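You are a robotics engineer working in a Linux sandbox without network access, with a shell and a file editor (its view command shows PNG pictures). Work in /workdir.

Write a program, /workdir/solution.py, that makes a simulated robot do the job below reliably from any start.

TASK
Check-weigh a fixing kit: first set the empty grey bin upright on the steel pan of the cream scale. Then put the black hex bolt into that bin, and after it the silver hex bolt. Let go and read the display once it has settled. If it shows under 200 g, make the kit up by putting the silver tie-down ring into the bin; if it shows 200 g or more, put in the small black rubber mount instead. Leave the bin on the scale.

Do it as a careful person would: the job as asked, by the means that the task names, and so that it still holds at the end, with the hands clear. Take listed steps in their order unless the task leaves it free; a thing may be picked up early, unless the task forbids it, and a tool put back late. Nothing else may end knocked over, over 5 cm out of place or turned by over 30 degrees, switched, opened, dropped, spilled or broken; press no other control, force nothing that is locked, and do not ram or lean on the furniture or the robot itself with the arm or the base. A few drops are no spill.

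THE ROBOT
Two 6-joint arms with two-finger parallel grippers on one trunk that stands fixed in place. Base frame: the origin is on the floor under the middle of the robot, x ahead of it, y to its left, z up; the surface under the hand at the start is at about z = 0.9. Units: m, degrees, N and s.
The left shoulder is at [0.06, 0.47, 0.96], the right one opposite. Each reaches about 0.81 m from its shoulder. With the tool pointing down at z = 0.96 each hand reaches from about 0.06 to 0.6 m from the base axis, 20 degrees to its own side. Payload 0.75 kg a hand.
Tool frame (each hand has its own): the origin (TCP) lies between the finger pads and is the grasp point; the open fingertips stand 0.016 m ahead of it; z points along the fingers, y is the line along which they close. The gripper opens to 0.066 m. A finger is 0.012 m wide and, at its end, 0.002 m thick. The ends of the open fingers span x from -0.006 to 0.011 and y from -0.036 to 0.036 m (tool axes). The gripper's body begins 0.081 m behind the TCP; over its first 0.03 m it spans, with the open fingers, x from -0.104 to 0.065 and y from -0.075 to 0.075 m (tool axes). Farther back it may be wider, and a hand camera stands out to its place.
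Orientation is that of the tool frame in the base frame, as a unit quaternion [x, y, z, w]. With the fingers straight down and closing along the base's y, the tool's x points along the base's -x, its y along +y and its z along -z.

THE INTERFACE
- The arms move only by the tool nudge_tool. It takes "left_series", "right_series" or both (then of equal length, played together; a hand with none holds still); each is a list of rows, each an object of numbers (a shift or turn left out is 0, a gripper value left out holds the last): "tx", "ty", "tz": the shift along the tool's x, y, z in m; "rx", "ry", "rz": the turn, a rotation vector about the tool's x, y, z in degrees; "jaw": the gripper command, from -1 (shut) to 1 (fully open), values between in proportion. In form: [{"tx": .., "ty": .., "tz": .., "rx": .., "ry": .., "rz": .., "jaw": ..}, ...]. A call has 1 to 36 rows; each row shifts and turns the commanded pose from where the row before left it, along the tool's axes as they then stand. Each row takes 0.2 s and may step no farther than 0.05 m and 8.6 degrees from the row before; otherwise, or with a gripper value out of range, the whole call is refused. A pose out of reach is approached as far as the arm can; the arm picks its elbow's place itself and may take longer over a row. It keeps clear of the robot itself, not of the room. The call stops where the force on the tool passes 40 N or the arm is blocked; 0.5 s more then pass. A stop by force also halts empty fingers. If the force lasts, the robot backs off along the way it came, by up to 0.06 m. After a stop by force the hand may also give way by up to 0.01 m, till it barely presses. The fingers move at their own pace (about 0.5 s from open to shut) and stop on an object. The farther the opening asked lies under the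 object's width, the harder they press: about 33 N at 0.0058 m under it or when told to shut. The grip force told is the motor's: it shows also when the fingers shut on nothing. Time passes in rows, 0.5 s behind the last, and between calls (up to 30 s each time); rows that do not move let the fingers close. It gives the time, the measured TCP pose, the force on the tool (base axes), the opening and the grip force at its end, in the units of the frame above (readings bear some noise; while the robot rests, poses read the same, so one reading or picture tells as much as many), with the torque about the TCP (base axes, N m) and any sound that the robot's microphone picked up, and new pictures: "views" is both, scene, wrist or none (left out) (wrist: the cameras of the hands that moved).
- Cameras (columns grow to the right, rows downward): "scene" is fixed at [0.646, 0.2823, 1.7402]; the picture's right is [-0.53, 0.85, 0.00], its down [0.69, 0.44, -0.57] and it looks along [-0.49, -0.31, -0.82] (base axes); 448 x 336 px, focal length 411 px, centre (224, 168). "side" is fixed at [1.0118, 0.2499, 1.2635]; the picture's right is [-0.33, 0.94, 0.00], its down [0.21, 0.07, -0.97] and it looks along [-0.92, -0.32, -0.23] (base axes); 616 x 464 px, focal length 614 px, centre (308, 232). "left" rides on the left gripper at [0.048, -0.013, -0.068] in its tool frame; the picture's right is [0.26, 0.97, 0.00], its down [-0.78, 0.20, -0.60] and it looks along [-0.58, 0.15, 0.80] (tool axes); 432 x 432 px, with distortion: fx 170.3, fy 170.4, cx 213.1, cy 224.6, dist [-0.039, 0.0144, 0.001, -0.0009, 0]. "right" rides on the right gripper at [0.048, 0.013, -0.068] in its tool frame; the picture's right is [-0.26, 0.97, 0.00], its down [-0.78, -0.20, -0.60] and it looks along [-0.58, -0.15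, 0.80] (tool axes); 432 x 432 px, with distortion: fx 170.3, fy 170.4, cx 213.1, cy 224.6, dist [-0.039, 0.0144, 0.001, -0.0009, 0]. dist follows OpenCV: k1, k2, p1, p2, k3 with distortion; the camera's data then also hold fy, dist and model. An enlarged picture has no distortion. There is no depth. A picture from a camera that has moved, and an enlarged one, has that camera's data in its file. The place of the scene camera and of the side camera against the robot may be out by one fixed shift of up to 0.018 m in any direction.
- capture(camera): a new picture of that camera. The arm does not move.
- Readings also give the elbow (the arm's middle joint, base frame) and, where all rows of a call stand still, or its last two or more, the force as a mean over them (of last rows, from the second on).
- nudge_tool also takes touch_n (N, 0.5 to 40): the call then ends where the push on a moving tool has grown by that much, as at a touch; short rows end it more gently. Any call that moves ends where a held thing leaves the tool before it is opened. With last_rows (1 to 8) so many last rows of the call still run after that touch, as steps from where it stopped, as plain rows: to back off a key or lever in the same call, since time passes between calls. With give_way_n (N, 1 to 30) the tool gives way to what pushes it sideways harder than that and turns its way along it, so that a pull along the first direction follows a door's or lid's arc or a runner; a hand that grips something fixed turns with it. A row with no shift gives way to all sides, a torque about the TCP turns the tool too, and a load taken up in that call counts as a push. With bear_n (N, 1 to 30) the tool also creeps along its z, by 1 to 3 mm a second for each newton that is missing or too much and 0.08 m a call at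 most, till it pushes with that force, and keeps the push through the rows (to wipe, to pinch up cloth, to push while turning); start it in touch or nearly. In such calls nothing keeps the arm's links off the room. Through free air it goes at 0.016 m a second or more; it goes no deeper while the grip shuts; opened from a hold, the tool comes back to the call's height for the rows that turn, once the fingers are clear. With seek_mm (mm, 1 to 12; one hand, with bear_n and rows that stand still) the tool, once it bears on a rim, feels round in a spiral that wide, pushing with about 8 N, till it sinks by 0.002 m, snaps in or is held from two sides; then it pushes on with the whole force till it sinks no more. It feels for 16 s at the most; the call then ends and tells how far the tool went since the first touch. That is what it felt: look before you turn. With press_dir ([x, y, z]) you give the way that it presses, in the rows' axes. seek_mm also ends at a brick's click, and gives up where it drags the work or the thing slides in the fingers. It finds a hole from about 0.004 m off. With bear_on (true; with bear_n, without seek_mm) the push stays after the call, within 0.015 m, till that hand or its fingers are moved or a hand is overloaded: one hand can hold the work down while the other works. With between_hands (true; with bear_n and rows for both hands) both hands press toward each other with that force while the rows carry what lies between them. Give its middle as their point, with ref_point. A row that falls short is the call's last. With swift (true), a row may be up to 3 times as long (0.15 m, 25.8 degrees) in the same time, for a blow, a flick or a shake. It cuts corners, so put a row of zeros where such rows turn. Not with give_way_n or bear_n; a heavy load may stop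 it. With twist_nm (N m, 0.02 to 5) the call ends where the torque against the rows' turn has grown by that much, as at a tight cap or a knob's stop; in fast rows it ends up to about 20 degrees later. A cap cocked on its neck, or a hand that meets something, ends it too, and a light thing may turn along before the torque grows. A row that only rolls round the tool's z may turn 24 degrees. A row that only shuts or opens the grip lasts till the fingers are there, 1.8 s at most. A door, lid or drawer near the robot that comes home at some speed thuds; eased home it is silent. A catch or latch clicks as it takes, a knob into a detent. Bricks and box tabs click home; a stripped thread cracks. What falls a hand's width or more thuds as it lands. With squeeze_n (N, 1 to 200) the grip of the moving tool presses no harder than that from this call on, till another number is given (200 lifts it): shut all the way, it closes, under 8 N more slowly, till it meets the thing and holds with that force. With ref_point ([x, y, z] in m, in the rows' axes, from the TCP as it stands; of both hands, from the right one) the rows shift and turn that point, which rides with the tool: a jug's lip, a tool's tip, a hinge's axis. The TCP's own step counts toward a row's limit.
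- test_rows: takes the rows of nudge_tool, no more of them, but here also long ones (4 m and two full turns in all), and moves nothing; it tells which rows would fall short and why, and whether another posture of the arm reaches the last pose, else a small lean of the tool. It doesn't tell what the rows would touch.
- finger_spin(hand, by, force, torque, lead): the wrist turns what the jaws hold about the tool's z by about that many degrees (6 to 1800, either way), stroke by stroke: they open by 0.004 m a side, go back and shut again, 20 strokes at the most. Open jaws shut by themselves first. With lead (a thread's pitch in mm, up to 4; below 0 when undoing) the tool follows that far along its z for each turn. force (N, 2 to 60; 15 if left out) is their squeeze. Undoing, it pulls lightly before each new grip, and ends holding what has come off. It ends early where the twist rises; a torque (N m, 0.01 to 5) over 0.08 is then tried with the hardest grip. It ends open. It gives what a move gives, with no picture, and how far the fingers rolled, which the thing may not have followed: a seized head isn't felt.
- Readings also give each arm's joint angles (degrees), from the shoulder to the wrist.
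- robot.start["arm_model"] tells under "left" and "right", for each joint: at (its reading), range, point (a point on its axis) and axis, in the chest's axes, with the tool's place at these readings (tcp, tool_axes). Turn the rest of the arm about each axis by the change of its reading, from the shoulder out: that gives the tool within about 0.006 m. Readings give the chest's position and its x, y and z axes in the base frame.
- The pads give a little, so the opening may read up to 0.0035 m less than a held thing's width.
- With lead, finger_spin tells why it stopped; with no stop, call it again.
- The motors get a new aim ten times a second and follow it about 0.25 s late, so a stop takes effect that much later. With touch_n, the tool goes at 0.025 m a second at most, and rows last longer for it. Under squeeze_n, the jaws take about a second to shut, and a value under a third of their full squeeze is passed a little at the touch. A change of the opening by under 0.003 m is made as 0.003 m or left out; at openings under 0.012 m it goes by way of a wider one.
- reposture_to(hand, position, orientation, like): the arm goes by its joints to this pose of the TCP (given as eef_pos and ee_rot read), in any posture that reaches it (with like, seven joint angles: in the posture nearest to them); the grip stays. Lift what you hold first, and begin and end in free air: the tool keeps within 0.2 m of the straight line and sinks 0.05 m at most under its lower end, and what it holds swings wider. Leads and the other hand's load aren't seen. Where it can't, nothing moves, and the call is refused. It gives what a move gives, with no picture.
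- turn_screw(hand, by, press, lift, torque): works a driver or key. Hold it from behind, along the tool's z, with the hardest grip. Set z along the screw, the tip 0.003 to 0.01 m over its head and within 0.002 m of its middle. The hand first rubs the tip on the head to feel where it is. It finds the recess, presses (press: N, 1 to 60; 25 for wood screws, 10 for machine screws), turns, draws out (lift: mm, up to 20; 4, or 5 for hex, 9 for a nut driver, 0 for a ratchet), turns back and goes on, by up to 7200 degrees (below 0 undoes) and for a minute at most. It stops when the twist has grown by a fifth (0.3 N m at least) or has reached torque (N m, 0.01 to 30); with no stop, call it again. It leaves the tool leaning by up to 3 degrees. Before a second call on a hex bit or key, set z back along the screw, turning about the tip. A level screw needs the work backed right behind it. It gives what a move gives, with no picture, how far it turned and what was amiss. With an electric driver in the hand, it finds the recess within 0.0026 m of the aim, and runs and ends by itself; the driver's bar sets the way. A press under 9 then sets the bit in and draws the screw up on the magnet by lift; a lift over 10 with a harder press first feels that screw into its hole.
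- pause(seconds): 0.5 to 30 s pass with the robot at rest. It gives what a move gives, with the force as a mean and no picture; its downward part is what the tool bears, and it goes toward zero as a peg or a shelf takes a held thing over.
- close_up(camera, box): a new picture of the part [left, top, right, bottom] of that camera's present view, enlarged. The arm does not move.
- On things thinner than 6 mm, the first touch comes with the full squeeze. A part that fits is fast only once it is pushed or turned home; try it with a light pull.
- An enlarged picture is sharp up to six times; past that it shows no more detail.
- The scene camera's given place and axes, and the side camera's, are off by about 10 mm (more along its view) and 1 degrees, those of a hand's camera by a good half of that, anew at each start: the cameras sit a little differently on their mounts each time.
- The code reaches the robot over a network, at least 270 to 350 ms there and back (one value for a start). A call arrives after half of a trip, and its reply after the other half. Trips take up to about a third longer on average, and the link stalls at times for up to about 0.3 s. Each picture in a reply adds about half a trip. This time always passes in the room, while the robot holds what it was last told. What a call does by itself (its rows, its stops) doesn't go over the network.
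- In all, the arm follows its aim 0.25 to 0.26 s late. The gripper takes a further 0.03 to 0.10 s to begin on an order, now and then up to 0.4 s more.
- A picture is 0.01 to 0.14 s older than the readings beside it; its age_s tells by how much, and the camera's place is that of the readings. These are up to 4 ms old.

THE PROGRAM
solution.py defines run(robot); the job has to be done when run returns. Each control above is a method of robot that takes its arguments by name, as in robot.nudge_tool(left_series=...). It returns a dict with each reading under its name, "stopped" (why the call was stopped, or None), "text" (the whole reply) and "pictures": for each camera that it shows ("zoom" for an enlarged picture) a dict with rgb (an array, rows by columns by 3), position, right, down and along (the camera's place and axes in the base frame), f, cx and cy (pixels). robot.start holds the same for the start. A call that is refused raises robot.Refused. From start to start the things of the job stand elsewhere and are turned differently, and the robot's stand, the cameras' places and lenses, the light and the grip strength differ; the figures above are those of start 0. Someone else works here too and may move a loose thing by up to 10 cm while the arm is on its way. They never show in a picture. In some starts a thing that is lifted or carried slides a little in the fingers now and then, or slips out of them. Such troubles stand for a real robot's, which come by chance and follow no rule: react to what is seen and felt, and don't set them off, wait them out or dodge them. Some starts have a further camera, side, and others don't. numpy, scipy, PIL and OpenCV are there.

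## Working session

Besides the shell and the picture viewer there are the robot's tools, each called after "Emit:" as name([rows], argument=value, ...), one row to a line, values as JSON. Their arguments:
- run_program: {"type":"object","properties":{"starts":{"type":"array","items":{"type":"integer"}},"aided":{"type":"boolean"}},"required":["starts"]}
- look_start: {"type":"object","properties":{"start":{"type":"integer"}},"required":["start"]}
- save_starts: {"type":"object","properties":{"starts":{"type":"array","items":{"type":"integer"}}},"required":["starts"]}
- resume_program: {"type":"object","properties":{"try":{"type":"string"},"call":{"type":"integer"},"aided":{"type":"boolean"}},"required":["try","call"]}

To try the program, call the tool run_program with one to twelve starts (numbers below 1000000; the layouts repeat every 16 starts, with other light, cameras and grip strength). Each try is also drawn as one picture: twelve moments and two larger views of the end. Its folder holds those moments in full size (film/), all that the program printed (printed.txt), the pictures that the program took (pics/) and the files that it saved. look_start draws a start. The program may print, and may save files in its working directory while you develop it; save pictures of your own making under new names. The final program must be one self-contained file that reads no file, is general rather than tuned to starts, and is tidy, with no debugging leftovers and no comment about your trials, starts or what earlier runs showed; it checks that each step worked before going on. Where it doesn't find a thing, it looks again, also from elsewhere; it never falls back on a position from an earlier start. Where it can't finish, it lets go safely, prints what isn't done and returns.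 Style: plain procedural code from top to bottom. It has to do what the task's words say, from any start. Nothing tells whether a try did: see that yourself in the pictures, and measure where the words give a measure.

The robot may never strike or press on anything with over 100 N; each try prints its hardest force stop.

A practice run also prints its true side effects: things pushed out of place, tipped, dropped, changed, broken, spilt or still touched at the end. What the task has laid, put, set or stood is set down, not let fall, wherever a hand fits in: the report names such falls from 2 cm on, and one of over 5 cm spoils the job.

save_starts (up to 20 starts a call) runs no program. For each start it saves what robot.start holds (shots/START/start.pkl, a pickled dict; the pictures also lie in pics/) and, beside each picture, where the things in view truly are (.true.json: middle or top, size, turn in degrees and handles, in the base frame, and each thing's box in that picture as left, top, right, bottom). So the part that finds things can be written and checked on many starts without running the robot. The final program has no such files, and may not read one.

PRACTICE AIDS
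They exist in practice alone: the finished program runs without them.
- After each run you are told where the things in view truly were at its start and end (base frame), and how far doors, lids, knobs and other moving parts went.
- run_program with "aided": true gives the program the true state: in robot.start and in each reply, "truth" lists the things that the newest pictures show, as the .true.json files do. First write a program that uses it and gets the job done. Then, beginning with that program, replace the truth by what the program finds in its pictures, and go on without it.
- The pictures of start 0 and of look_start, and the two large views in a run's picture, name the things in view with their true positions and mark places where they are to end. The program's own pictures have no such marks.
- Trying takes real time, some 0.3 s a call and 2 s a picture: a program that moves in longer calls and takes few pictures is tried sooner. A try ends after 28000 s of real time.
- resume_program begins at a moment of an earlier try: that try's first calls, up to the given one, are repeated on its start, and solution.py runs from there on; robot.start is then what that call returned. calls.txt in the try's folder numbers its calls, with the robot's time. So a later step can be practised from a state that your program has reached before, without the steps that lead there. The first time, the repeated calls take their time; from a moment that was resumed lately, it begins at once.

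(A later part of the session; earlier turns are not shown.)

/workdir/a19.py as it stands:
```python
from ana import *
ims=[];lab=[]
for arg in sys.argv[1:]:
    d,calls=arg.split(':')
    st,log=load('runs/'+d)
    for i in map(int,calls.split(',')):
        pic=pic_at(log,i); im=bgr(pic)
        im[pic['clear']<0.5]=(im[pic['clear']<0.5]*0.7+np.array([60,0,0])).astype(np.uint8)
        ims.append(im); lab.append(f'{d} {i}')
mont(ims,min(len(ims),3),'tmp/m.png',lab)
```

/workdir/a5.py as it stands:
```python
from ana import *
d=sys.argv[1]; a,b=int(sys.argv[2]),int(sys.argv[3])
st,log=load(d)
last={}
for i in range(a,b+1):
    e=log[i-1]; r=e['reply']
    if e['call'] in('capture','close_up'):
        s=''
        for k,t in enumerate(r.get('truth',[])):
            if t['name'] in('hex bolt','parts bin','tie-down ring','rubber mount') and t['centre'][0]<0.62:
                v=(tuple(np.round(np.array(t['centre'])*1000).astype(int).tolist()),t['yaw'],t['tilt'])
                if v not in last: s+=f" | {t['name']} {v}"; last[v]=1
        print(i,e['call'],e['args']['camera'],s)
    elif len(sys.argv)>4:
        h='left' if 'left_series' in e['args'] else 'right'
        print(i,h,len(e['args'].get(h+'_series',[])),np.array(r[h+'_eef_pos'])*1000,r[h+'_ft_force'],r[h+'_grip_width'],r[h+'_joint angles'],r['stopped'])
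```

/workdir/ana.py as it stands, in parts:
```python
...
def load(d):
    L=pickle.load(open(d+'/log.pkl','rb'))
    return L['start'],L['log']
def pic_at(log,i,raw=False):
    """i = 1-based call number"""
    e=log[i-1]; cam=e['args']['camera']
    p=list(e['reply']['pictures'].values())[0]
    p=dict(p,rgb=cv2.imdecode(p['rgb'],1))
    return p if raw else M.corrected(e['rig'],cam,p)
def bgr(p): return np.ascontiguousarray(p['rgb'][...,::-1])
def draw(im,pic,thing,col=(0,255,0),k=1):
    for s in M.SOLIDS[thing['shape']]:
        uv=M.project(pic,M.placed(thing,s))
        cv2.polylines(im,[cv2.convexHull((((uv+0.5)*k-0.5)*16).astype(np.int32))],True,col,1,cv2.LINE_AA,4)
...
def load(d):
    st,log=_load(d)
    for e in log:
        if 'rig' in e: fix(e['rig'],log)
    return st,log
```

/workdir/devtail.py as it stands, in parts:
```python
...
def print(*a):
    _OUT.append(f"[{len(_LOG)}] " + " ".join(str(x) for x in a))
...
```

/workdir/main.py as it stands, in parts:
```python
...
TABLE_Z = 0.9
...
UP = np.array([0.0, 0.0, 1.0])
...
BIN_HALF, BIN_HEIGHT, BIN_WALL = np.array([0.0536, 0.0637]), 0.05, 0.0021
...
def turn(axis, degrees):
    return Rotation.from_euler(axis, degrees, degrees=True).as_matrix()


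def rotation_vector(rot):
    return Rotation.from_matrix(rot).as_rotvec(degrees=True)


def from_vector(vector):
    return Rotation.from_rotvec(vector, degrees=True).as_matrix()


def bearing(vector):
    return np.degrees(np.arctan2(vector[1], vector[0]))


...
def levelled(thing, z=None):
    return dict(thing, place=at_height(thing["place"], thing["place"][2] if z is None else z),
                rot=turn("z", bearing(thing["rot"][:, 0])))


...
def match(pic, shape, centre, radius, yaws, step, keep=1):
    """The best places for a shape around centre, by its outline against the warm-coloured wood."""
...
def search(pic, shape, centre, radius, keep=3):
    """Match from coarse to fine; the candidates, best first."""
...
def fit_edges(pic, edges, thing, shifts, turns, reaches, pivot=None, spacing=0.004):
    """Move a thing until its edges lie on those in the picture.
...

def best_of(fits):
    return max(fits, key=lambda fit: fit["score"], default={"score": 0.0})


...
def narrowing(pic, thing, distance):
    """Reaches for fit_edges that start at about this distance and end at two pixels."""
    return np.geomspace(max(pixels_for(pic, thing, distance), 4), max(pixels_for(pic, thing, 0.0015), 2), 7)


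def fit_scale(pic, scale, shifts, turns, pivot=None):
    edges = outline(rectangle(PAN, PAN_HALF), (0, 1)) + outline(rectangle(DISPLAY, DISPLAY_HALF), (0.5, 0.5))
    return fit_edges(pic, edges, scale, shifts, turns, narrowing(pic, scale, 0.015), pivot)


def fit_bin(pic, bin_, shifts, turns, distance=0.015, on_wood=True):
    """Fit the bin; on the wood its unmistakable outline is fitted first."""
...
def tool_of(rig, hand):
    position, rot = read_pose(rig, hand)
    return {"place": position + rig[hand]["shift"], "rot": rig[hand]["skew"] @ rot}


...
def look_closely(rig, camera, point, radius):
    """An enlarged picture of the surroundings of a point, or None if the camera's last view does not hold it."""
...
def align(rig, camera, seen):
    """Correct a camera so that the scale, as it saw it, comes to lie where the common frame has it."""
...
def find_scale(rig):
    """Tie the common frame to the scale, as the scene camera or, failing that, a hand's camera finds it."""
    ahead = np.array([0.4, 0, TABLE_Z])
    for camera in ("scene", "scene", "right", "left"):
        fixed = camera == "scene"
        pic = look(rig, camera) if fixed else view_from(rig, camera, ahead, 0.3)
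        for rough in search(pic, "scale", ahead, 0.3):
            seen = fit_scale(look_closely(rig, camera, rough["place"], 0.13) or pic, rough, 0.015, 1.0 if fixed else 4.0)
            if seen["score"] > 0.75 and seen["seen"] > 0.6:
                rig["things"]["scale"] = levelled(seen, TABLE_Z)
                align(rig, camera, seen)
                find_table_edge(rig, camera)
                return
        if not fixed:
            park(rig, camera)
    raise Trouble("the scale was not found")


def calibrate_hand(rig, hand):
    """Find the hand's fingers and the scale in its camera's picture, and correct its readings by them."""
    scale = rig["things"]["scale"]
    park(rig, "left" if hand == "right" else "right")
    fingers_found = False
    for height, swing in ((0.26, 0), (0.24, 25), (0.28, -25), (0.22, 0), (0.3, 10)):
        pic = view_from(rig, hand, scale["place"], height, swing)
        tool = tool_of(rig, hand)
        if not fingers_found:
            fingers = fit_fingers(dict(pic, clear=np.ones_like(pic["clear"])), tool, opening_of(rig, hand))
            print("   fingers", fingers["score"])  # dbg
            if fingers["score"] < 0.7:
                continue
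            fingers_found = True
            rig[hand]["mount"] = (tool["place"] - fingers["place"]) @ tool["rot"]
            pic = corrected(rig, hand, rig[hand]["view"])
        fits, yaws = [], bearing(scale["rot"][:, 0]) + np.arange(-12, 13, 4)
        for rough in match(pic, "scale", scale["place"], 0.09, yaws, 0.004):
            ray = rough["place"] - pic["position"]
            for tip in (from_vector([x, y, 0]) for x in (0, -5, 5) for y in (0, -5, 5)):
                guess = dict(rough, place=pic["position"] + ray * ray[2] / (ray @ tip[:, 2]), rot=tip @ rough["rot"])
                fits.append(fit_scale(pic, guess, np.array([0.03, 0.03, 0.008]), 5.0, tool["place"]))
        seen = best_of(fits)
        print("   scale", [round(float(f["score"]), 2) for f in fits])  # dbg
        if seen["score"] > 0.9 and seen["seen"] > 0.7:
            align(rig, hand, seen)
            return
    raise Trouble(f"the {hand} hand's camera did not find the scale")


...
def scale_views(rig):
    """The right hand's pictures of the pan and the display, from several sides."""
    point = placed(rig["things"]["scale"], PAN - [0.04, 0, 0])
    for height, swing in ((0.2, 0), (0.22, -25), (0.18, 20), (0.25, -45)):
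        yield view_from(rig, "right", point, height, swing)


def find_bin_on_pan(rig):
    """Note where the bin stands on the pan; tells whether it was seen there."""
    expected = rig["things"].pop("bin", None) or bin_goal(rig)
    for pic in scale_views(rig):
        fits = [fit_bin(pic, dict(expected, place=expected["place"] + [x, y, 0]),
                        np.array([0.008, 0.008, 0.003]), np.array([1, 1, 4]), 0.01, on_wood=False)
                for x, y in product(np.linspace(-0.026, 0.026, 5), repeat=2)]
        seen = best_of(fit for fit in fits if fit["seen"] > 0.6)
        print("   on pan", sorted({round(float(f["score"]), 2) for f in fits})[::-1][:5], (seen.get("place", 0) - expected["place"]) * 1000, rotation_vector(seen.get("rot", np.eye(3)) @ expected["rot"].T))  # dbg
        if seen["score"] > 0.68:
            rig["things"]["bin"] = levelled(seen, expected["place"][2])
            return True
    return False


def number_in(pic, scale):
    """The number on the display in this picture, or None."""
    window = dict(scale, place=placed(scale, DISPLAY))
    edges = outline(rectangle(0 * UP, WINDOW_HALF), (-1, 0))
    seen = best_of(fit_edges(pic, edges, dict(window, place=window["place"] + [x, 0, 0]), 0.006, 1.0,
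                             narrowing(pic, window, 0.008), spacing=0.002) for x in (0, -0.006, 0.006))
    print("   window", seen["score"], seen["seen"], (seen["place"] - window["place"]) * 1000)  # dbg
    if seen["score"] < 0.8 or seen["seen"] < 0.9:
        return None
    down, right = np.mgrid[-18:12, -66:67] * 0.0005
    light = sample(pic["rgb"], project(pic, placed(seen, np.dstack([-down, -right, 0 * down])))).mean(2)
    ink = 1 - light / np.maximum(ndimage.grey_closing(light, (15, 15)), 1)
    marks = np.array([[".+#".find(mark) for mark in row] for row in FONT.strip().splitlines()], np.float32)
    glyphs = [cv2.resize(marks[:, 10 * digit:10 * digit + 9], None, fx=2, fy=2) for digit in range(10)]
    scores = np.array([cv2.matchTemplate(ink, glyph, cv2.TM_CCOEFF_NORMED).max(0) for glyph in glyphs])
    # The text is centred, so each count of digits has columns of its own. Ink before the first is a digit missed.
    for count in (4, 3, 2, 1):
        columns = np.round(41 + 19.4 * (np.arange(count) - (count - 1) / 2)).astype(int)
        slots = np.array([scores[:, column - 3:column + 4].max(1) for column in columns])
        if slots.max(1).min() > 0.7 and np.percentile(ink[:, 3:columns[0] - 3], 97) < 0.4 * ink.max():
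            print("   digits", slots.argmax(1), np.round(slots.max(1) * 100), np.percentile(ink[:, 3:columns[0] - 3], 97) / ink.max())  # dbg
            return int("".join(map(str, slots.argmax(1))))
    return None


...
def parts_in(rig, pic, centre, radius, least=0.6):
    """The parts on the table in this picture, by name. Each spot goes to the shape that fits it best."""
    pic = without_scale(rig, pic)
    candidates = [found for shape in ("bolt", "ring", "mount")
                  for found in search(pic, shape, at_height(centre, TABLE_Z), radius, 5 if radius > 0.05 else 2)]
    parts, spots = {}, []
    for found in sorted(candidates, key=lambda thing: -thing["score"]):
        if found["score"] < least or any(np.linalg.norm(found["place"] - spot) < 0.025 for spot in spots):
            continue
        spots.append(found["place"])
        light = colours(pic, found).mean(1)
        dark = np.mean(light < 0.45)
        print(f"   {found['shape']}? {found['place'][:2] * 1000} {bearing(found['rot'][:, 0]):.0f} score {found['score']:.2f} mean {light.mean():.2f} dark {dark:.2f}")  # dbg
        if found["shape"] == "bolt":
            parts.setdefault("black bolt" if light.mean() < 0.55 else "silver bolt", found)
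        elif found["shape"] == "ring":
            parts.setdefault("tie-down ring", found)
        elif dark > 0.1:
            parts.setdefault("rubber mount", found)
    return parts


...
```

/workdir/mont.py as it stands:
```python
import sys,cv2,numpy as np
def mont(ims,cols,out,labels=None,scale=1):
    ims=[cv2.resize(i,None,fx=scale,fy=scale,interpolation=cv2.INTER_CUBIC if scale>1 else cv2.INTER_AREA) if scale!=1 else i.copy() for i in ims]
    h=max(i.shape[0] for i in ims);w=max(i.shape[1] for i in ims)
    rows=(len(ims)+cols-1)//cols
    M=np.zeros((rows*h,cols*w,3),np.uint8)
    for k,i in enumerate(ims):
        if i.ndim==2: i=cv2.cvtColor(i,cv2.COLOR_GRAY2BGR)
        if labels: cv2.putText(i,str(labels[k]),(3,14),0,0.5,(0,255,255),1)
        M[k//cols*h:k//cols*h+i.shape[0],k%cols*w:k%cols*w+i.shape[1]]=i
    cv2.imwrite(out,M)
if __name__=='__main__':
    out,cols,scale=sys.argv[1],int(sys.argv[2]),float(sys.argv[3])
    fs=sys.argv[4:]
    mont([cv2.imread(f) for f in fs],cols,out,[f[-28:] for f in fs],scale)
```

```bash
cd /workdir && python - <<'EOF'
s=open('/workdir/main.py').read()
s=s.replace('''        elif dark > 0.1:
''','''        elif dark > 0.15 or found["score"] > 0.85:
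''')
open('/workdir/main.py','w').write(s)
EOF
cat > sumr.sh <<'EOF'
#!/bin/bash
# compact per-run summary
for d in "$@"; do
  echo "== $(basename $d): $(grep -c 'bin?' $d/out.txt) bin?; far/near $(grep 'far bin\|near bin' $d/out.txt | awk '{printf "%.2f ", $4}'); onpan $(grep 'on pan' $d/out.txt | sed 's/.*on pan \[//; s/,.*//' | tr '\n' ' '); marg $(grep 'margins' $d/out.txt | sed 's/.*margins//' | tr '\n' ' '); hover $(grep hover $d/out.txt | awk '{printf "%.2f ", $3}'); grips $(grep ' grip ' $d/out.txt | awk '{printf "%s ", $4*1000}'); setoff $(grep 'set off' $d/out.txt | sed 's/.*\[//; s/\]//' | awk '{printf "%s ", $3}'); eased $(grep 'eased' $d/out.txt | sed 's/.*\[//; s/\]//' | awk '{printf "%s ", $3}'); cal $(grep -c ' scale \[' $d/out.txt) $(grep 'fingers' $d/out.txt | awk '{printf "%.2f ", $3}') $(grep -h 'PUT BACK\|SOUND' $d/out.txt | cut -c1-60 | tr '\n' ' ')"
done
EOF
chmod +x sumr.sh; ./sumr.sh runs/011_*; sed -n '1,/black bolt/p' runs/011_start14/out.txt | cut -c1-170
```

```text
== 011_start1: 2 bin?; far/near 0.91 0.96 ; onpan 0.81 0.87 0.79 0.75 0.83 ; marg  [15.6 18.3] ; hover 0.51 0.84 0.69 ; grips 2.3 11.3 12.5 38.9 ; setoff 2.8 -4.8 -2.8 2.6 ; eased 2.8 -0.9 -1.3 5.9 ; cal 2 0.94 0.99  
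== 011_start11: 4 bin?; far/near 0.95 0.20 0.95 0.98 ; onpan 0.96 0.9 0.97 0.92 0.93 ; marg  [14.6 17.9] ; hover 0.95 0.71 0.93 ; grips 2.3 10.8 10.8 11 38.6 ; setoff -1.4 -5. -3.2 0.9 ; eased -1.4 -3.1 -0.7 5.9 ; cal 2 0.96 0.97  
== 011_start12: 2 bin?; far/near 0.96 0.90 ; onpan 0.91 0.93 0.93 0.91 ; marg  [12.2 14.2] ; hover 0.87 0.91 0.92 ; grips 2.2 13.1 13.4 0 38.7 ; setoff -3.1 -3.9 -6. 4.8 ; eased -3.1 -0.9 -3.9 10.9 ; cal 2 0.99 0.93  
== 011_start13: 2 bin?; far/near 0.63 0.87 ; onpan 0.93 0.89 0.88 0.87 ; marg  [8.  8.1] ; hover 0.84 0.93 0.70 ; grips 2.4 10.1 10.5 13.3 39.2 ; setoff -1.9 -3.4 7. -1.8 ; eased -1.9 -0. 11.1 4.9 ; cal 2 0.96 0.96  
== 011_start14: 4 bin?; far/near 0.88 0.27 0.90 0.88 ; onpan 0.89 0.9 ; marg  [ 6.7 14.7] ; hover 0.95 ; grips 2.3 13.3 ; setoff 8.7 -5.9 ; eased 8.7 -5.3 ; cal 2 0.87 0.97  
== 011_start15: 2 bin?; far/near 0.96 0.93 ; onpan 0.83 0.86 0.81 0.82 ; marg  [11.3 12.1] ; hover 0.96 0.72 0.82 ; grips 2.4 12.4 13.2 38.3 ; setoff -0.3 -3.3 -1.9 9.2 ; eased -0.3 1.2 -1.4 11.8 ; cal 2 0.93 0.99  
== 011_start2: 2 bin?; far/near 0.95 0.89 ; onpan 0.83 0.77 0.77 0.79 ; marg  [16.  12.7] ; hover 0.88 0.96 0.65 ; grips 2.2 8.3 10.4 37.8 ; setoff -0.5 -2.2 -1.5 5. ; eased -0.5 -1.6 0.3 5.4 ; cal 2 0.94 0.99  
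== 011_start5: 4 bin?; far/near 0.98 0.39 0.99 0.71 ; onpan 0.7 0.73 ; marg  [ 4.9 18.3] ; hover 0.90 ; grips 2.3 12.1 ; setoff 1.3 2.1 ; eased 1.3 7.8 ; cal 4 0.84 0.97  
[4]    scene: shift [-0.9 -4.6 16.5] skew [ 0.4 -0.1 -0. ] mount [0. 0. 0.] 1.00 1.00
[4]    table edge -0.168
[7]    fingers 0.8714285714285714
[7]    scale [1.0, 0.97, 1.0, 1.0, 1.0, 1.0, 0.97, 0.97, 0.97]
[7]    right: shift [ 0.2 -9.5 -3.5] skew [ 2.8  1.4 -2.4] mount [-9.   0.1  5.3] 1.00 1.00
[10]    fingers 0.9714285714285714
[10]    scale [1.0, 1.0, 1.0, 1.0, 1.0, 1.0, 1.0, 1.0, 0.48]
[10]    left: shift [  2.9 -13.5 -10.1] skew [ 2.2 -1.7 -2. ] mount [-4.6  0.3 -0.2] 1.00 1.00
[15]    bin? [391.9 260.1] rough 0.91 grey 0.93 light 0.79
[17]    bin? [397.9 258.1] rough 0.85 grey 0.81 light 0.49
[17]    far bin 0.8790035587188612 1.0 [ 1.7  1.7 -2.3] [ 0.4 -1.   0.2]
[20]    near bin 0.265625 0.7529411764705882 [-2.4  5.7  3. ] [ 0.  -1.7  0.3]
[25]    bin? [429.9 306.1] rough 0.90 grey 0.93 light 0.79
[27]    bin? [437.9 304.1] rough 0.87 grey 0.83 light 0.49
[27]    far bin 0.896797153024911 1.0 [ 4.5  2.7 -3.9] [ 1.5 -2.9 -1.3]
[30]    near bin 0.8810810810810811 0.7254901960784313 [ 0.4  1.4 -0.3] [-0.3 -2.3  0.2]
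[33]    grasp off [ 0.2 -1.6 -0.1] None
[34]    grip left 0.0023 29.4
[36]    carried None 0.0023
[38]    touch left 8.7/5.7 8.7/15.6
[38]    set off [ 1.  -0.5  8.7]
[39]    eased [ 0.9 -0.4  8.7]
[44]    on pan [0.89, 0.73, 0.7, 0.65, 0.62] [-6.9 -2.6 -0.5] [-0.6  1.2 -0.8]
[44]    pan margins [ 6.7 14.7]
[47]    window 1.0 1.0 [ 0.7  1.4 -1.2]
[47]    digits [1 0 7] [96. 95. 97.] 0.10237185
[49]    window 1.0 1.0 [ 0.3  1.6 -1. ]
[49]    digits [1 0 7] [96. 95. 97.] 0.09298945
[49] black bolt
```

```bash
cd /workdir && sed -n '1,/black bolt/p' runs/011_start5/out.txt | cut -c1-170 | head -24; grep -n -B8 -A6 "grip right 0.0 " runs/011_start12/out.txt | cut -c1-150; python a5.py runs/011_start12 125 160 | grep '|' | cut -c1-200; python - <<'EOF'
from ana import *
st,log=load('runs/011_start5')
print([(i,e['args']['camera']) for i,e in enumerate(log,1) if e['call']=='capture'][:14])
EOF
```

```text
[4]    scene: shift [1.5 0.8 9.7] skew [-0.1  0.1 -0. ] mount [0. 0. 0.] 1.00 1.00
[4]    table edge -0.166
[7]    fingers 0.8428571428571429
[7]    scale [0.98, 0.98, 0.98, 0.98, 0.98, 0.51, 0.98, 0.98, 0.98]
[7]    right: shift [  0.  -19.3  -5.9] skew [-3.3 -1.4  2.1] mount [-4.6 -1.7  1.9] 0.98 0.96
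[10]    fingers 0.9714285714285714
[10]    scale [0.49, 0.51, 0.54, 0.51, 0.51, 0.5, 0.54, 0.55, 0.5]
[12]    scale [0.44, 0.55, 0.41, 0.56, 0.55, 0.39, 0.49, 0.55, 0.43]
[14]    scale [0.83, 0.83, 0.51, 0.83, 0.83, 0.83, 1.0, 1.0, 0.55]
[14]    left: shift [-12.2 -20.6  -1.9] skew [-3.8  4.5  2. ] mount [-5.7  5.6 -2.2] 1.00 1.00
[19]    bin? [363.6 256.7] rough 0.94 grey 1.00 light 0.70
[21]    bin? [365.6 268.7] rough 0.88 grey 0.83 light 0.44
[21]    far bin 0.9803921568627451 1.0 [-2.   0.1  2.6] [2.1 1.6 1.3]
[24]    near bin 0.3901098901098901 0.7137254901960784 [-0.3  3.1  0.6] [ 0.1 -1.   3.9]
[29]    bin? [407.6 328.7] rough 0.94 grey 1.00 light 0.71
[31]    bin? [403.6 340.7] rough 0.88 grey 0.85 light 0.47
[31]    far bin 0.9921568627450981 1.0 [-1.5  1.7  1.4] [2.7 2.8 1.3]
[34]    near bin 0.7055214723926381 0.6392156862745098 [-2.4 -3.  -1.9] [ 2.8  2.1 -1.8]
[37]    grasp off [ 0.4 -1.   0.1] None
[38]    grip left 0.0023 21.8
[40]    carried None 0.0023
[44]    touch left 6.2/5.7 3.6/9.1 1.3/10.5 1.3/16.6
[44]    set off [-1.1 -1.4  1.3]
[45]    eased [-1.  -1.4  1.3]
69-[121] tie-down ring
70-[126]    mount? [ 293.9 -305.6] -10 score 0.91 mean 0.51 dark 0.47
71-[126]    ring? [ 257.9 -232.1] -64 score 0.75 mean 0.82 dark 0.05
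72-[128]    ring? [ 262.4 -240.4] -60 score 0.85 mean 0.93 dark 0.00
73-[131]    ring? [ 262.4 -240.4] -58 score 0.83 mean 0.85 dark 0.00
74-[132]    plan (72, 10, 0, 45) off [ 0.1 -0.7 -7.6]
75-[137]    touch right 7.6/5.7 4.4/6.6 1.4/6.5 -2.3/6.7 -5.4/9.1 -5.4/20.0
76-[137]    off [ 0.4 -0.5  5.4]
77:[139]    grip right 0.0 25.4
78-[146]    mount? [ 293.9 -305.6] -10 score 0.91 mean 0.51 dark 0.47
79-[146]    ring? [ 332.9 -260.6] -73 score 0.75 mean 0.89 dark 0.04
80-[148]    mount? [ 305.2 -310.9] -10 score 0.91 mean 0.79 dark 0.31
81-[148]    ring? [ 343.4 -265.1] -69 score 0.81 mean 1.16 dark 0.00
82-[151]    ring? [ 341.9 -263.6] -69 score 0.81 mean 1.15 dark 0.02
83-[152]    plan (106, 10, 0, 18) off [-0.3  0.3 -8.3]
125 capture scene  | parts bin ((411, -41, 966), 180.0, 0) | hex bolt ((401, -54, 951), 72.0, 60) | hex bolt ((405, -1, 952), 28.0, 0) | tie-down ring ((250, -243, 907), -150.0, 0) | rubber mount ((28
145 capture scene  | tie-down ring ((327, -271, 907), -162.0, 0)
[(3, 'scene'), (7, 'right'), (10, 'left'), (12, 'left'), (14, 'left'), (18, 'scene'), (21, 'left'), (24, 'left'), (28, 'scene'), (31, 'left'), (34, 'left'), (50, 'right'), (52, 'right'), (59, 'scene')]
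```

```bash
cd /workdir && python a19.py 011_start5:10,12,14,34,50,52
```

```text
(no output)
```

View /workdir/tmp/m.png

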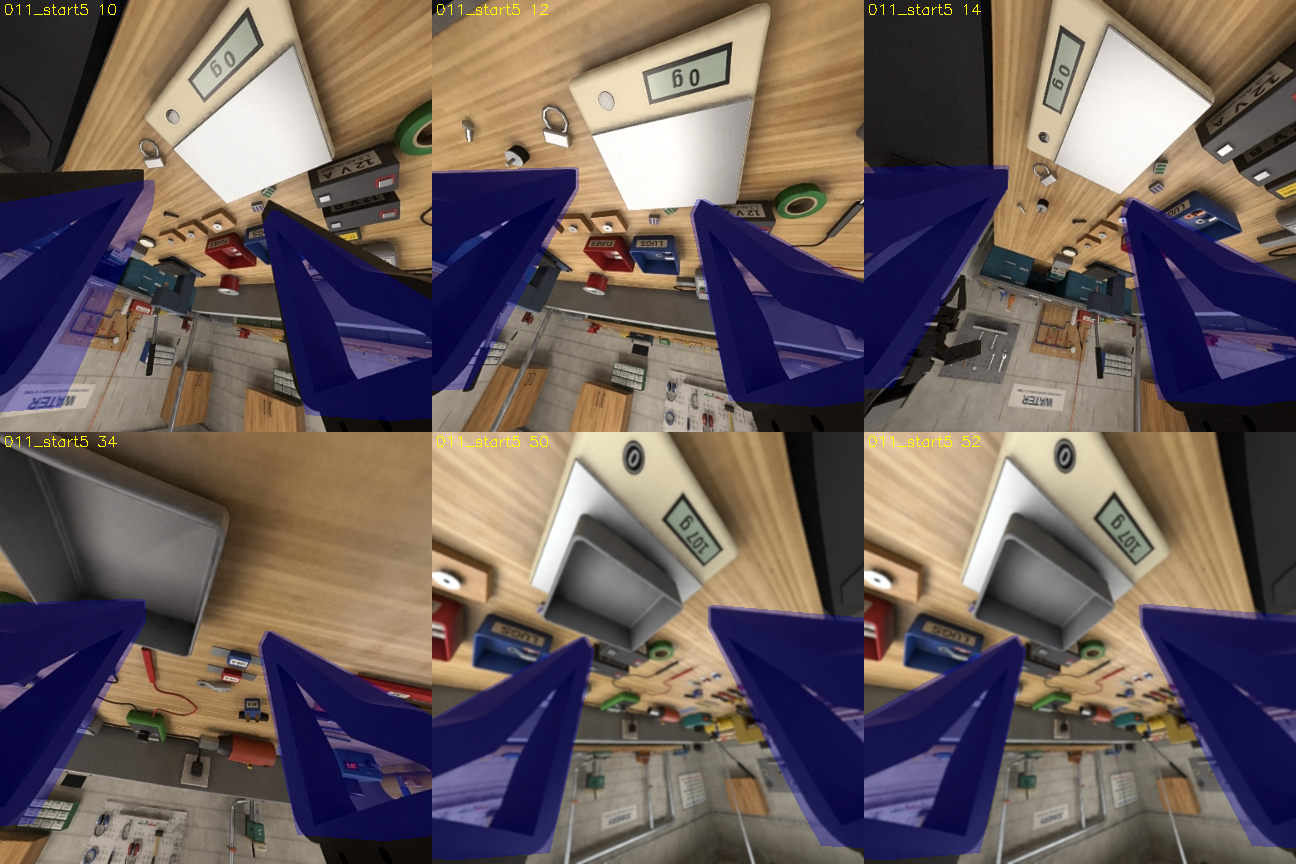

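```bash
cd /workdir && cat > a22.py <<'EOF'
from ana import *
st,log=load('runs/011_start5')
ims=[];lab=[]
for i in (10,12):
    rig=log[i-1]['rig']; rig['left']['mount']=log[11]['rig']['left']['mount']
    pic=pic_at(log,i); scale=rig['things']['scale']; tool=M.tool_of(rig,'left')
    yaws = M.bearing(scale["rot"][:, 0]) + np.arange(-12, 13, 4)
    im=bgr(pic); draw(im,pic,scale,(255,0,0))
    for rough in M.match(pic, "scale", scale["place"], 0.09, yaws, 0.004):
        print(rough['score'],(rough['place']-scale['place'])*1000,M.bearing(rough['rot'][:,0]))
        draw(im,pic,rough)
        f=M.fit_scale(pic, rough, np.array([0.03, 0.03, 0.008]), 5.0, tool["place"]); print(f['score'])
        draw(im,pic,f,(0,0,255))
    ims.append(im[:260]); lab.append(i)
mont(ims,2,'tmp/m.png',lab,1.5)
EOF
python a22.py
```

```text
0.76226 [44. 32.  0.] -3.1220312183370766
0.49029126213592233
0.672912 [48. 28.  0.] -3.1220312183370766
0.44148936170212766
```

View /workdir/tmp/m.png

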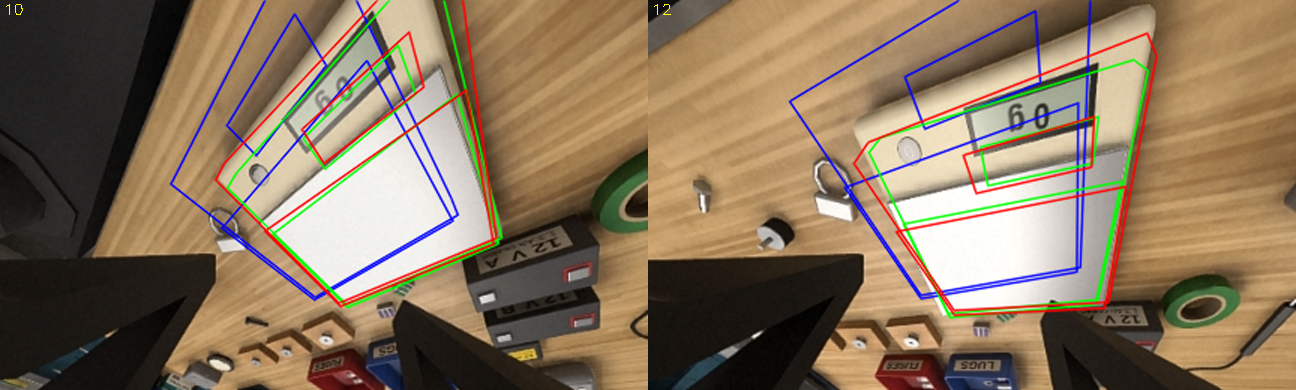

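```bash
cd /workdir && python - <<'EOF'
s=open('/workdir/main.py').read()
old=s[s.index('        fits, yaws = [], bearing(scale'):s.index('        if seen["score"] > 0.9 and seen["seen"] > 0.7:')]
new='''        seen = scale_from_hand(pic, scale, tool["place"])
'''
s=s.replace(old,new)
s=s.replace('''def calibrate_hand(rig, hand):''','''def scale_from_hand(pic, scale, pivot):
    """The scale as a hand's camera has it, which may be some centimetres and degrees off."""
    fits = []
    for rough in match(pic, "scale", scale["place"], 0.09, bearing(scale["rot"][:, 0]) + np.arange(-12, 13, 4), 0.004):
        for offset in ((0, 0, 0), (0.018, 0, 0), (-0.018, 0, 0), (0, 0.018, 0), (0, -0.018, 0)):
            ray = rough["place"] + offset - pic["position"]
            for tip in (from_vector([x, y, 0]) for x, y in product((0, -5, 5), repeat=2)):
                guess = dict(rough, place=pic["position"] + ray * ray[2] / (ray @ tip[:, 2]), rot=tip @ rough["rot"])
                fits.append(fit_scale(pic, guess, np.array([0.03, 0.03, 0.008]), 5.0, pivot))
    print("   scale", [round(float(f["score"]), 2) for f in sorted(fits, key=lambda f: -f["score"])[::6]])  # dbg
    return best_of(fits, 0.7)


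def calibrate_hand(rig, hand):''')
s=s.replace('''        if seen["score"] > 0.9 and seen["seen"] > 0.7:
''','''        if seen["score"] > 0.9:
''')
s=s.replace('''def best_of(fits):
    return max(fits, key=lambda fit: fit["score"], default={"score": 0.0})
''','''def best_of(fits, least_seen):
    return max((fit for fit in fits if fit["seen"] > least_seen), key=lambda fit: fit["score"], default={"score": 0.0})
''')
old=s[s.index('def find_bin_on_pan('):s.index('def number_in(')]
new='''def find_bin_on_pan(rig):
    """Note where the bin stands on the pan; tells whether it was seen there."""
    expected = rig["things"].pop("bin")
    for view in scale_views(rig):
        pic = look_closely(rig, "right", expected["place"] + BIN_HEIGHT / 2 * UP, 0.1) or view
        for offsets, yaws in ((np.linspace(-0.026, 0.026, 5), [0]), (np.linspace(-0.04, 0.04, 6), range(-75, 91, 15))):
            guesses = [dict(expected, place=expected["place"] + [x, y, 0], rot=expected["rot"] @ turn("z", yaw))
                       for x, y, yaw in product(offsets, offsets, yaws)]
            fits = [fit_bin(pic, guess, np.array([0.008, 0.008, 0.003]), np.array([1, 1, 4]), 0.01, on_wood=False)
                    for guess in guesses]
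            seen = best_of(fits, 0.6)
            print("   on pan", sorted({round(float(f["score"]), 2) for f in fits})[::-1][:5], (seen.get("place", 0) - expected["place"]) * 1000, rotation_vector(seen.get("rot", np.eye(3)) @ expected["rot"].T))  # dbg
            if seen["score"] > 0.68:
                rig["things"]["bin"] = levelled(seen, expected["place"][2])
                return True
    return False


'''
s=s.replace(old,new)
s=s.replace('''    seen = best_of(fit_edges(pic, edges, dict(window, place=window["place"] + [x, 0, 0]), 0.006, 1.0,
                             narrowing(pic, window, 0.008), spacing=0.002) for x in (0, -0.006, 0.006))
    print("   window", seen["score"], seen["seen"], (seen["place"] - window["place"]) * 1000)  # dbg
    if seen["score"] < 0.8 or seen["seen"] < 0.9:
''','''    seen = best_of([fit_edges(pic, edges, dict(window, place=window["place"] + [x, 0, 0]), 0.006, 1.0,
                              narrowing(pic, window, 0.008), spacing=0.002) for x in (0, -0.006, 0.006)], 0.9)
    if seen["score"] < 0.8:
''')
open('/workdir/main.py','w').write(s)
EOF
cat > a23.py <<'EOF'
from ana import *
import glob,time
from multiprocessing import Pool
M.print=lambda *a:None
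def one(d):
    st,log=load(d); out=[]
    final=[e['rig'] for e in log if 'rig' in e][-1]
    for i,e in enumerate(log[:16],1):
        if e['call']=='capture' and e['args']['camera']!='scene':
            h=e['args']['camera']; rig=e['rig']
            if not np.allclose(rig[h]['skew'],np.eye(3)): continue
            rig[h]['mount']=final[h]['mount']
            t=time.process_time()
            s=M.scale_from_hand(pic_at(log,i),rig['things']['scale'],M.tool_of(rig,h)['place'])
            rig[h]['view']=None; M.align(rig,h,s)
            out.append(f"{h[0]}{i} {s['score']:.2f} d={np.abs(rig[h]['shift']-final[h]['shift']).max()*1000:.1f}mm {np.linalg.norm(M.rotation_vector(rig[h]['skew']@final[h]['skew'].T)):.1f}deg {time.process_time()-t:.0f}s")
    return d[5:]+' '+' | '.join(out)
with Pool(4) as p: print('\n'.join(p.map(one,sorted(glob.glob('runs/00[89]*')+glob.glob('runs/011*')))))
EOF
nproc; OMP_NUM_THREADS=1 python a23.py; cat main.py devtail.py > solution.py
```

```text
2multiprocessing.pool.RemoteTraceback: 
"""
Traceback (most recent call last):
  File "/workdir/a23.py", line 14, in one
    s=M.scale_from_hand(pic_at(log,i),rig['things']['scale'],M.tool_of(rig,h)['place'])
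                                      ~~~~~~~~~~~~~^^^^^^^^^
KeyError: 'scale'
"""

The above exception was the direct cause of the following exception:

Traceback (most recent call last):
  File "/workdir/a23.py", line 18, in <module>
    with Pool(4) as p: print('\n'.join(p.map(one,sorted(glob.glob('runs/00[89]*')+glob.glob('runs/011*')))))
                                       ~~~~~^^^^^^^^^^^^^^^^^^^^^^^^^^^^^^^^^^^^^^^^^^^^^^^^^^^^^^^^^^^^^^
KeyError: 'scale'
```

```bash
cd /workdir && sed -i "s/if not np.allclose(rig\[h\]\['skew'\],np.eye(3)): continue/if 'scale' not in rig['things'] or not np.allclose(rig[h]['skew'],np.eye(3)): continue/; s/Pool(4)/Pool(2)/" a23.py && OMP_NUM_THREADS=1 python a23.py
```

```text
008_start0 r6 0.99 d=0.0mm 0.0deg 4s | l9 1.00 d=0.0mm 0.0deg 4s
008_start1 r6 0.98 d=0.0mm 0.0deg 4s | l9 1.00 d=0.1mm 0.1deg 4s
008_start3 r6 0.99 d=0.0mm 0.0deg 4s | l9 0.98 d=0.0mm 0.0deg 4s
008_start4 r6 0.99 d=0.0mm 0.0deg 4s | l9 0.99 d=0.0mm 0.0deg 4s
009_start10 r6 1.00 d=0.0mm 0.0deg 4s | l9 1.00 d=0.0mm 0.0deg 4s
009_start3 r6 0.99 d=0.0mm 0.0deg 4s | l9 0.98 d=0.0mm 0.0deg 4s
009_start6 r6 0.98 d=0.0mm 0.0deg 4s | l9 0.98 d=0.0mm 0.0deg 4s
009_start7 r6 1.00 d=0.0mm 0.0deg 4s | l9 1.00 d=0.0mm 0.0deg 4s
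009_start8 r6 0.97 d=0.0mm 0.0deg 4s | l9 1.00 d=0.0mm 0.0deg 4s
009_start9 r6 1.00 d=0.0mm 0.0deg 4s | l9 0.99 d=0.0mm 0.0deg 4s
011_start1 r7 0.98 d=0.0mm 0.0deg 4s | l10 1.00 d=0.0mm 0.0deg 4s
011_start11 r7 1.00 d=0.0mm 0.0deg 4s | l10 0.99 d=0.0mm 0.0deg 4s
011_start12 r7 1.00 d=0.0mm 0.0deg 4s | l10 1.00 d=0.0mm 0.0deg 4s
011_start13 r7 0.98 d=0.0mm 0.0deg 4s | l10 0.97 d=0.0mm 0.0deg 4s
011_start14 r7 1.00 d=0.0mm 0.0deg 4s | l10 1.00 d=0.0mm 0.0deg 4s
011_start15 
011_start2 r7 0.98 d=0.0mm 0.0deg 4s | l10 0.98 d=0.0mm 0.0deg 4s
011_start5 r7 0.98 d=0.0mm 0.0deg 4s | l10 1.00 d=3.2mm 0.9deg 4s | l12 0.96 d=7.1mm 0.8deg 4s | l14 1.00 d=0.0mm 0.0deg 4s
```

```bash
cd /workdir && head -8 runs/011_start15/out.txt | cut -c1-170; head -14 runs/011_start15/calls.txt | cut -c1-110; cat > a24.py <<'EOF'
from ana import *
st,log=load('runs/011_start15')
ims=[];lab=[]
pic=pic_at(log,3); im=bgr(pic)
R=M.search(pic,'scale',np.array([0.4,0,0.9]),0.3)
for r in R: print(r['place']*1000,M.bearing(r['rot'][:,0]),r['score']); draw(im,pic,r)
ims.append(im)
pic=pic_at(log,4); im=bgr(pic); draw(im,pic,R[0]); f=M.fit_scale(pic,R[0],0.015,1.0); print(f['score'],f['seen']); draw(im,pic,f,(0,0,255)); ims.append(im)
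mont(ims,2,'tmp/m.png',['',''],1.4)
EOF
python a24.py
```

```text
[13]    right: shift [ 9.  -0.  -3.9] skew [ 0.   2.1 -0. ] mount [0. 0. 0.] 0.98 0.95
[13]    table edge -0.166
[16]    fingers 0.9285714285714286
[16]    scale [0.99, 0.99, 0.99, 0.99, 0.99, 0.99, 0.96, 0.96, 0.99]
[16]    right: shift [11.6  3.8 -3.9] skew [-0.4  2.  -0.4] mount [ 4.7 -0.1 -1.4] 0.99 0.99
[19]    fingers 0.9857142857142858
[19]    scale [0.94, 0.94, 1.0, 0.94, 0.94, 0.94, 1.0, 1.0, 1.0]
[19]    left: shift [12.6 -2.6 -6.7] skew [-1.3 -2.5 -4.9] mount [  4.8  -1.  -17.1] 1.00 1.00
1 2.5 s nudge_tool
2 5.4 s nudge_tool
3 5.8 s capture
4 6.9 s close_up
5 7.5 s close_up
6 8.1 s close_up
7 8.7 s capture
8 9.8 s close_up
9 10.4 s close_up
10 11.0 s close_up
11 14.5 s nudge_tool
12 14.8 s capture
13 16.1 s close_up
14 17.7 s nudge_tool
[456.  44. 900.] 2.0 0.83769655
[428. 326. 900.] 83.99999999999999 0.6318298
[ 242. -184.  900.] 154.0 0.395961
0.7378640776699029 1.0
```

View /workdir/tmp/m.png

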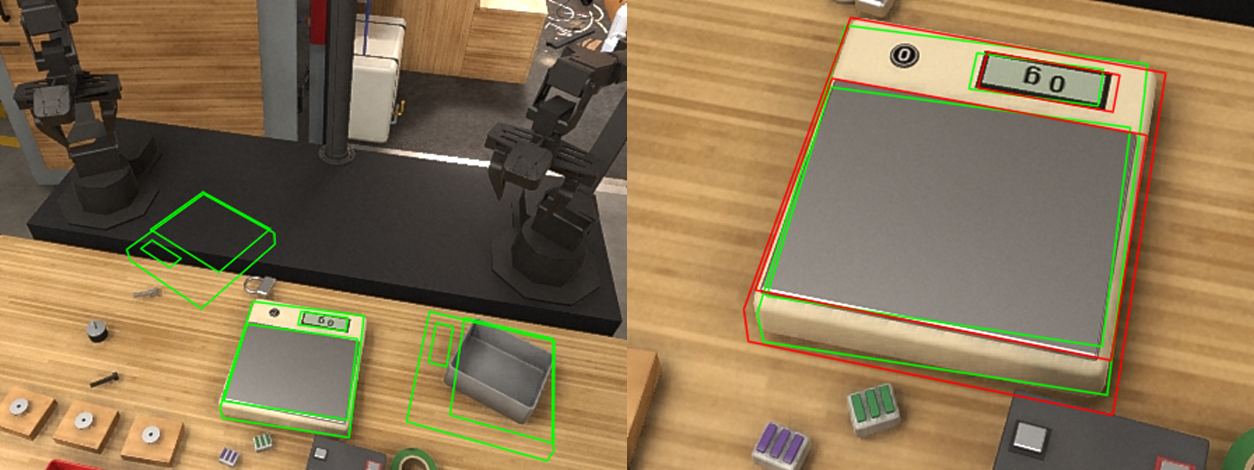

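```bash
cd /workdir && python - <<'EOF'
s=open('/workdir/main.py').read()
s=s.replace('''def fit_scale(pic, scale, shifts, turns, pivot=None):''','''def fit_scale(pic, scale, shifts, turns, distance, pivot=None):''')
s=s.replace('''narrowing(pic, scale, 0.015), pivot)''','''narrowing(pic, scale, distance), pivot)''')
s=s.replace('''np.array([0.03, 0.03, 0.008]), 5.0, pivot))''','''np.array([0.03, 0.03, 0.008]), 5.0, 0.015, pivot))''')
old=s[s.index('            seen = fit_scale(look_closely(rig, camera'):s.index('                rig["things"]["scale"] = levelled(seen, TABLE_Z)')]
new='''            closer = look_closely(rig, camera, rough["place"], 0.13) or pic
            seen = best_of([fit_scale(closer, dict(rough, place=rough["place"] + [x, y, 0]), 0.015, 1 if fixed else 4, distance)
                            for x, y, distance in product((0, -0.007, 0.007), (0, -0.007, 0.007), (0.005, 0.015))], 0.6)
            if seen["score"] > 0.88:
'''
s=s.replace(old,new)
open('/workdir/main.py','w').write(s)
EOF
cat > a25.py <<'EOF'
from ana import *
import glob
from itertools import product
for d in sorted(glob.glob('runs/00[89]*')+glob.glob('runs/011*')):
    st,log=load(d)
    R=M.search(pic_at(log,3),'scale',np.array([0.4,0,0.9]),0.3); rough=R[0]; closer=pic_at(log,4)
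    f=[M.fit_scale(closer, dict(rough, place=rough["place"] + [x, y, 0]), 0.015, 1, distance)['score'] for x, y, distance in product((0, -0.007, 0.007), (0, -0.007, 0.007), (0.005, 0.015))]
    print(d[9:],f"{max(f):.2f}",sum(x>0.95 for x in f),end='; ')
EOF
python a25.py; cat main.py devtail.py > solution.py
```

```text
start0 1.00 10; start1 1.00 15; start3 0.99 12; start4 1.00 13; start10 1.00 14; start3 0.99 12; start6 1.00 9; start7 1.00 11; start8 1.00 2; start9 1.00 18; start1 1.00 15; start11 1.00 10; start12 1.00 13; start13 1.00 10; start14 1.00 9; start15 0.97 8; start2 1.00 6; start5 1.00 11; 
```

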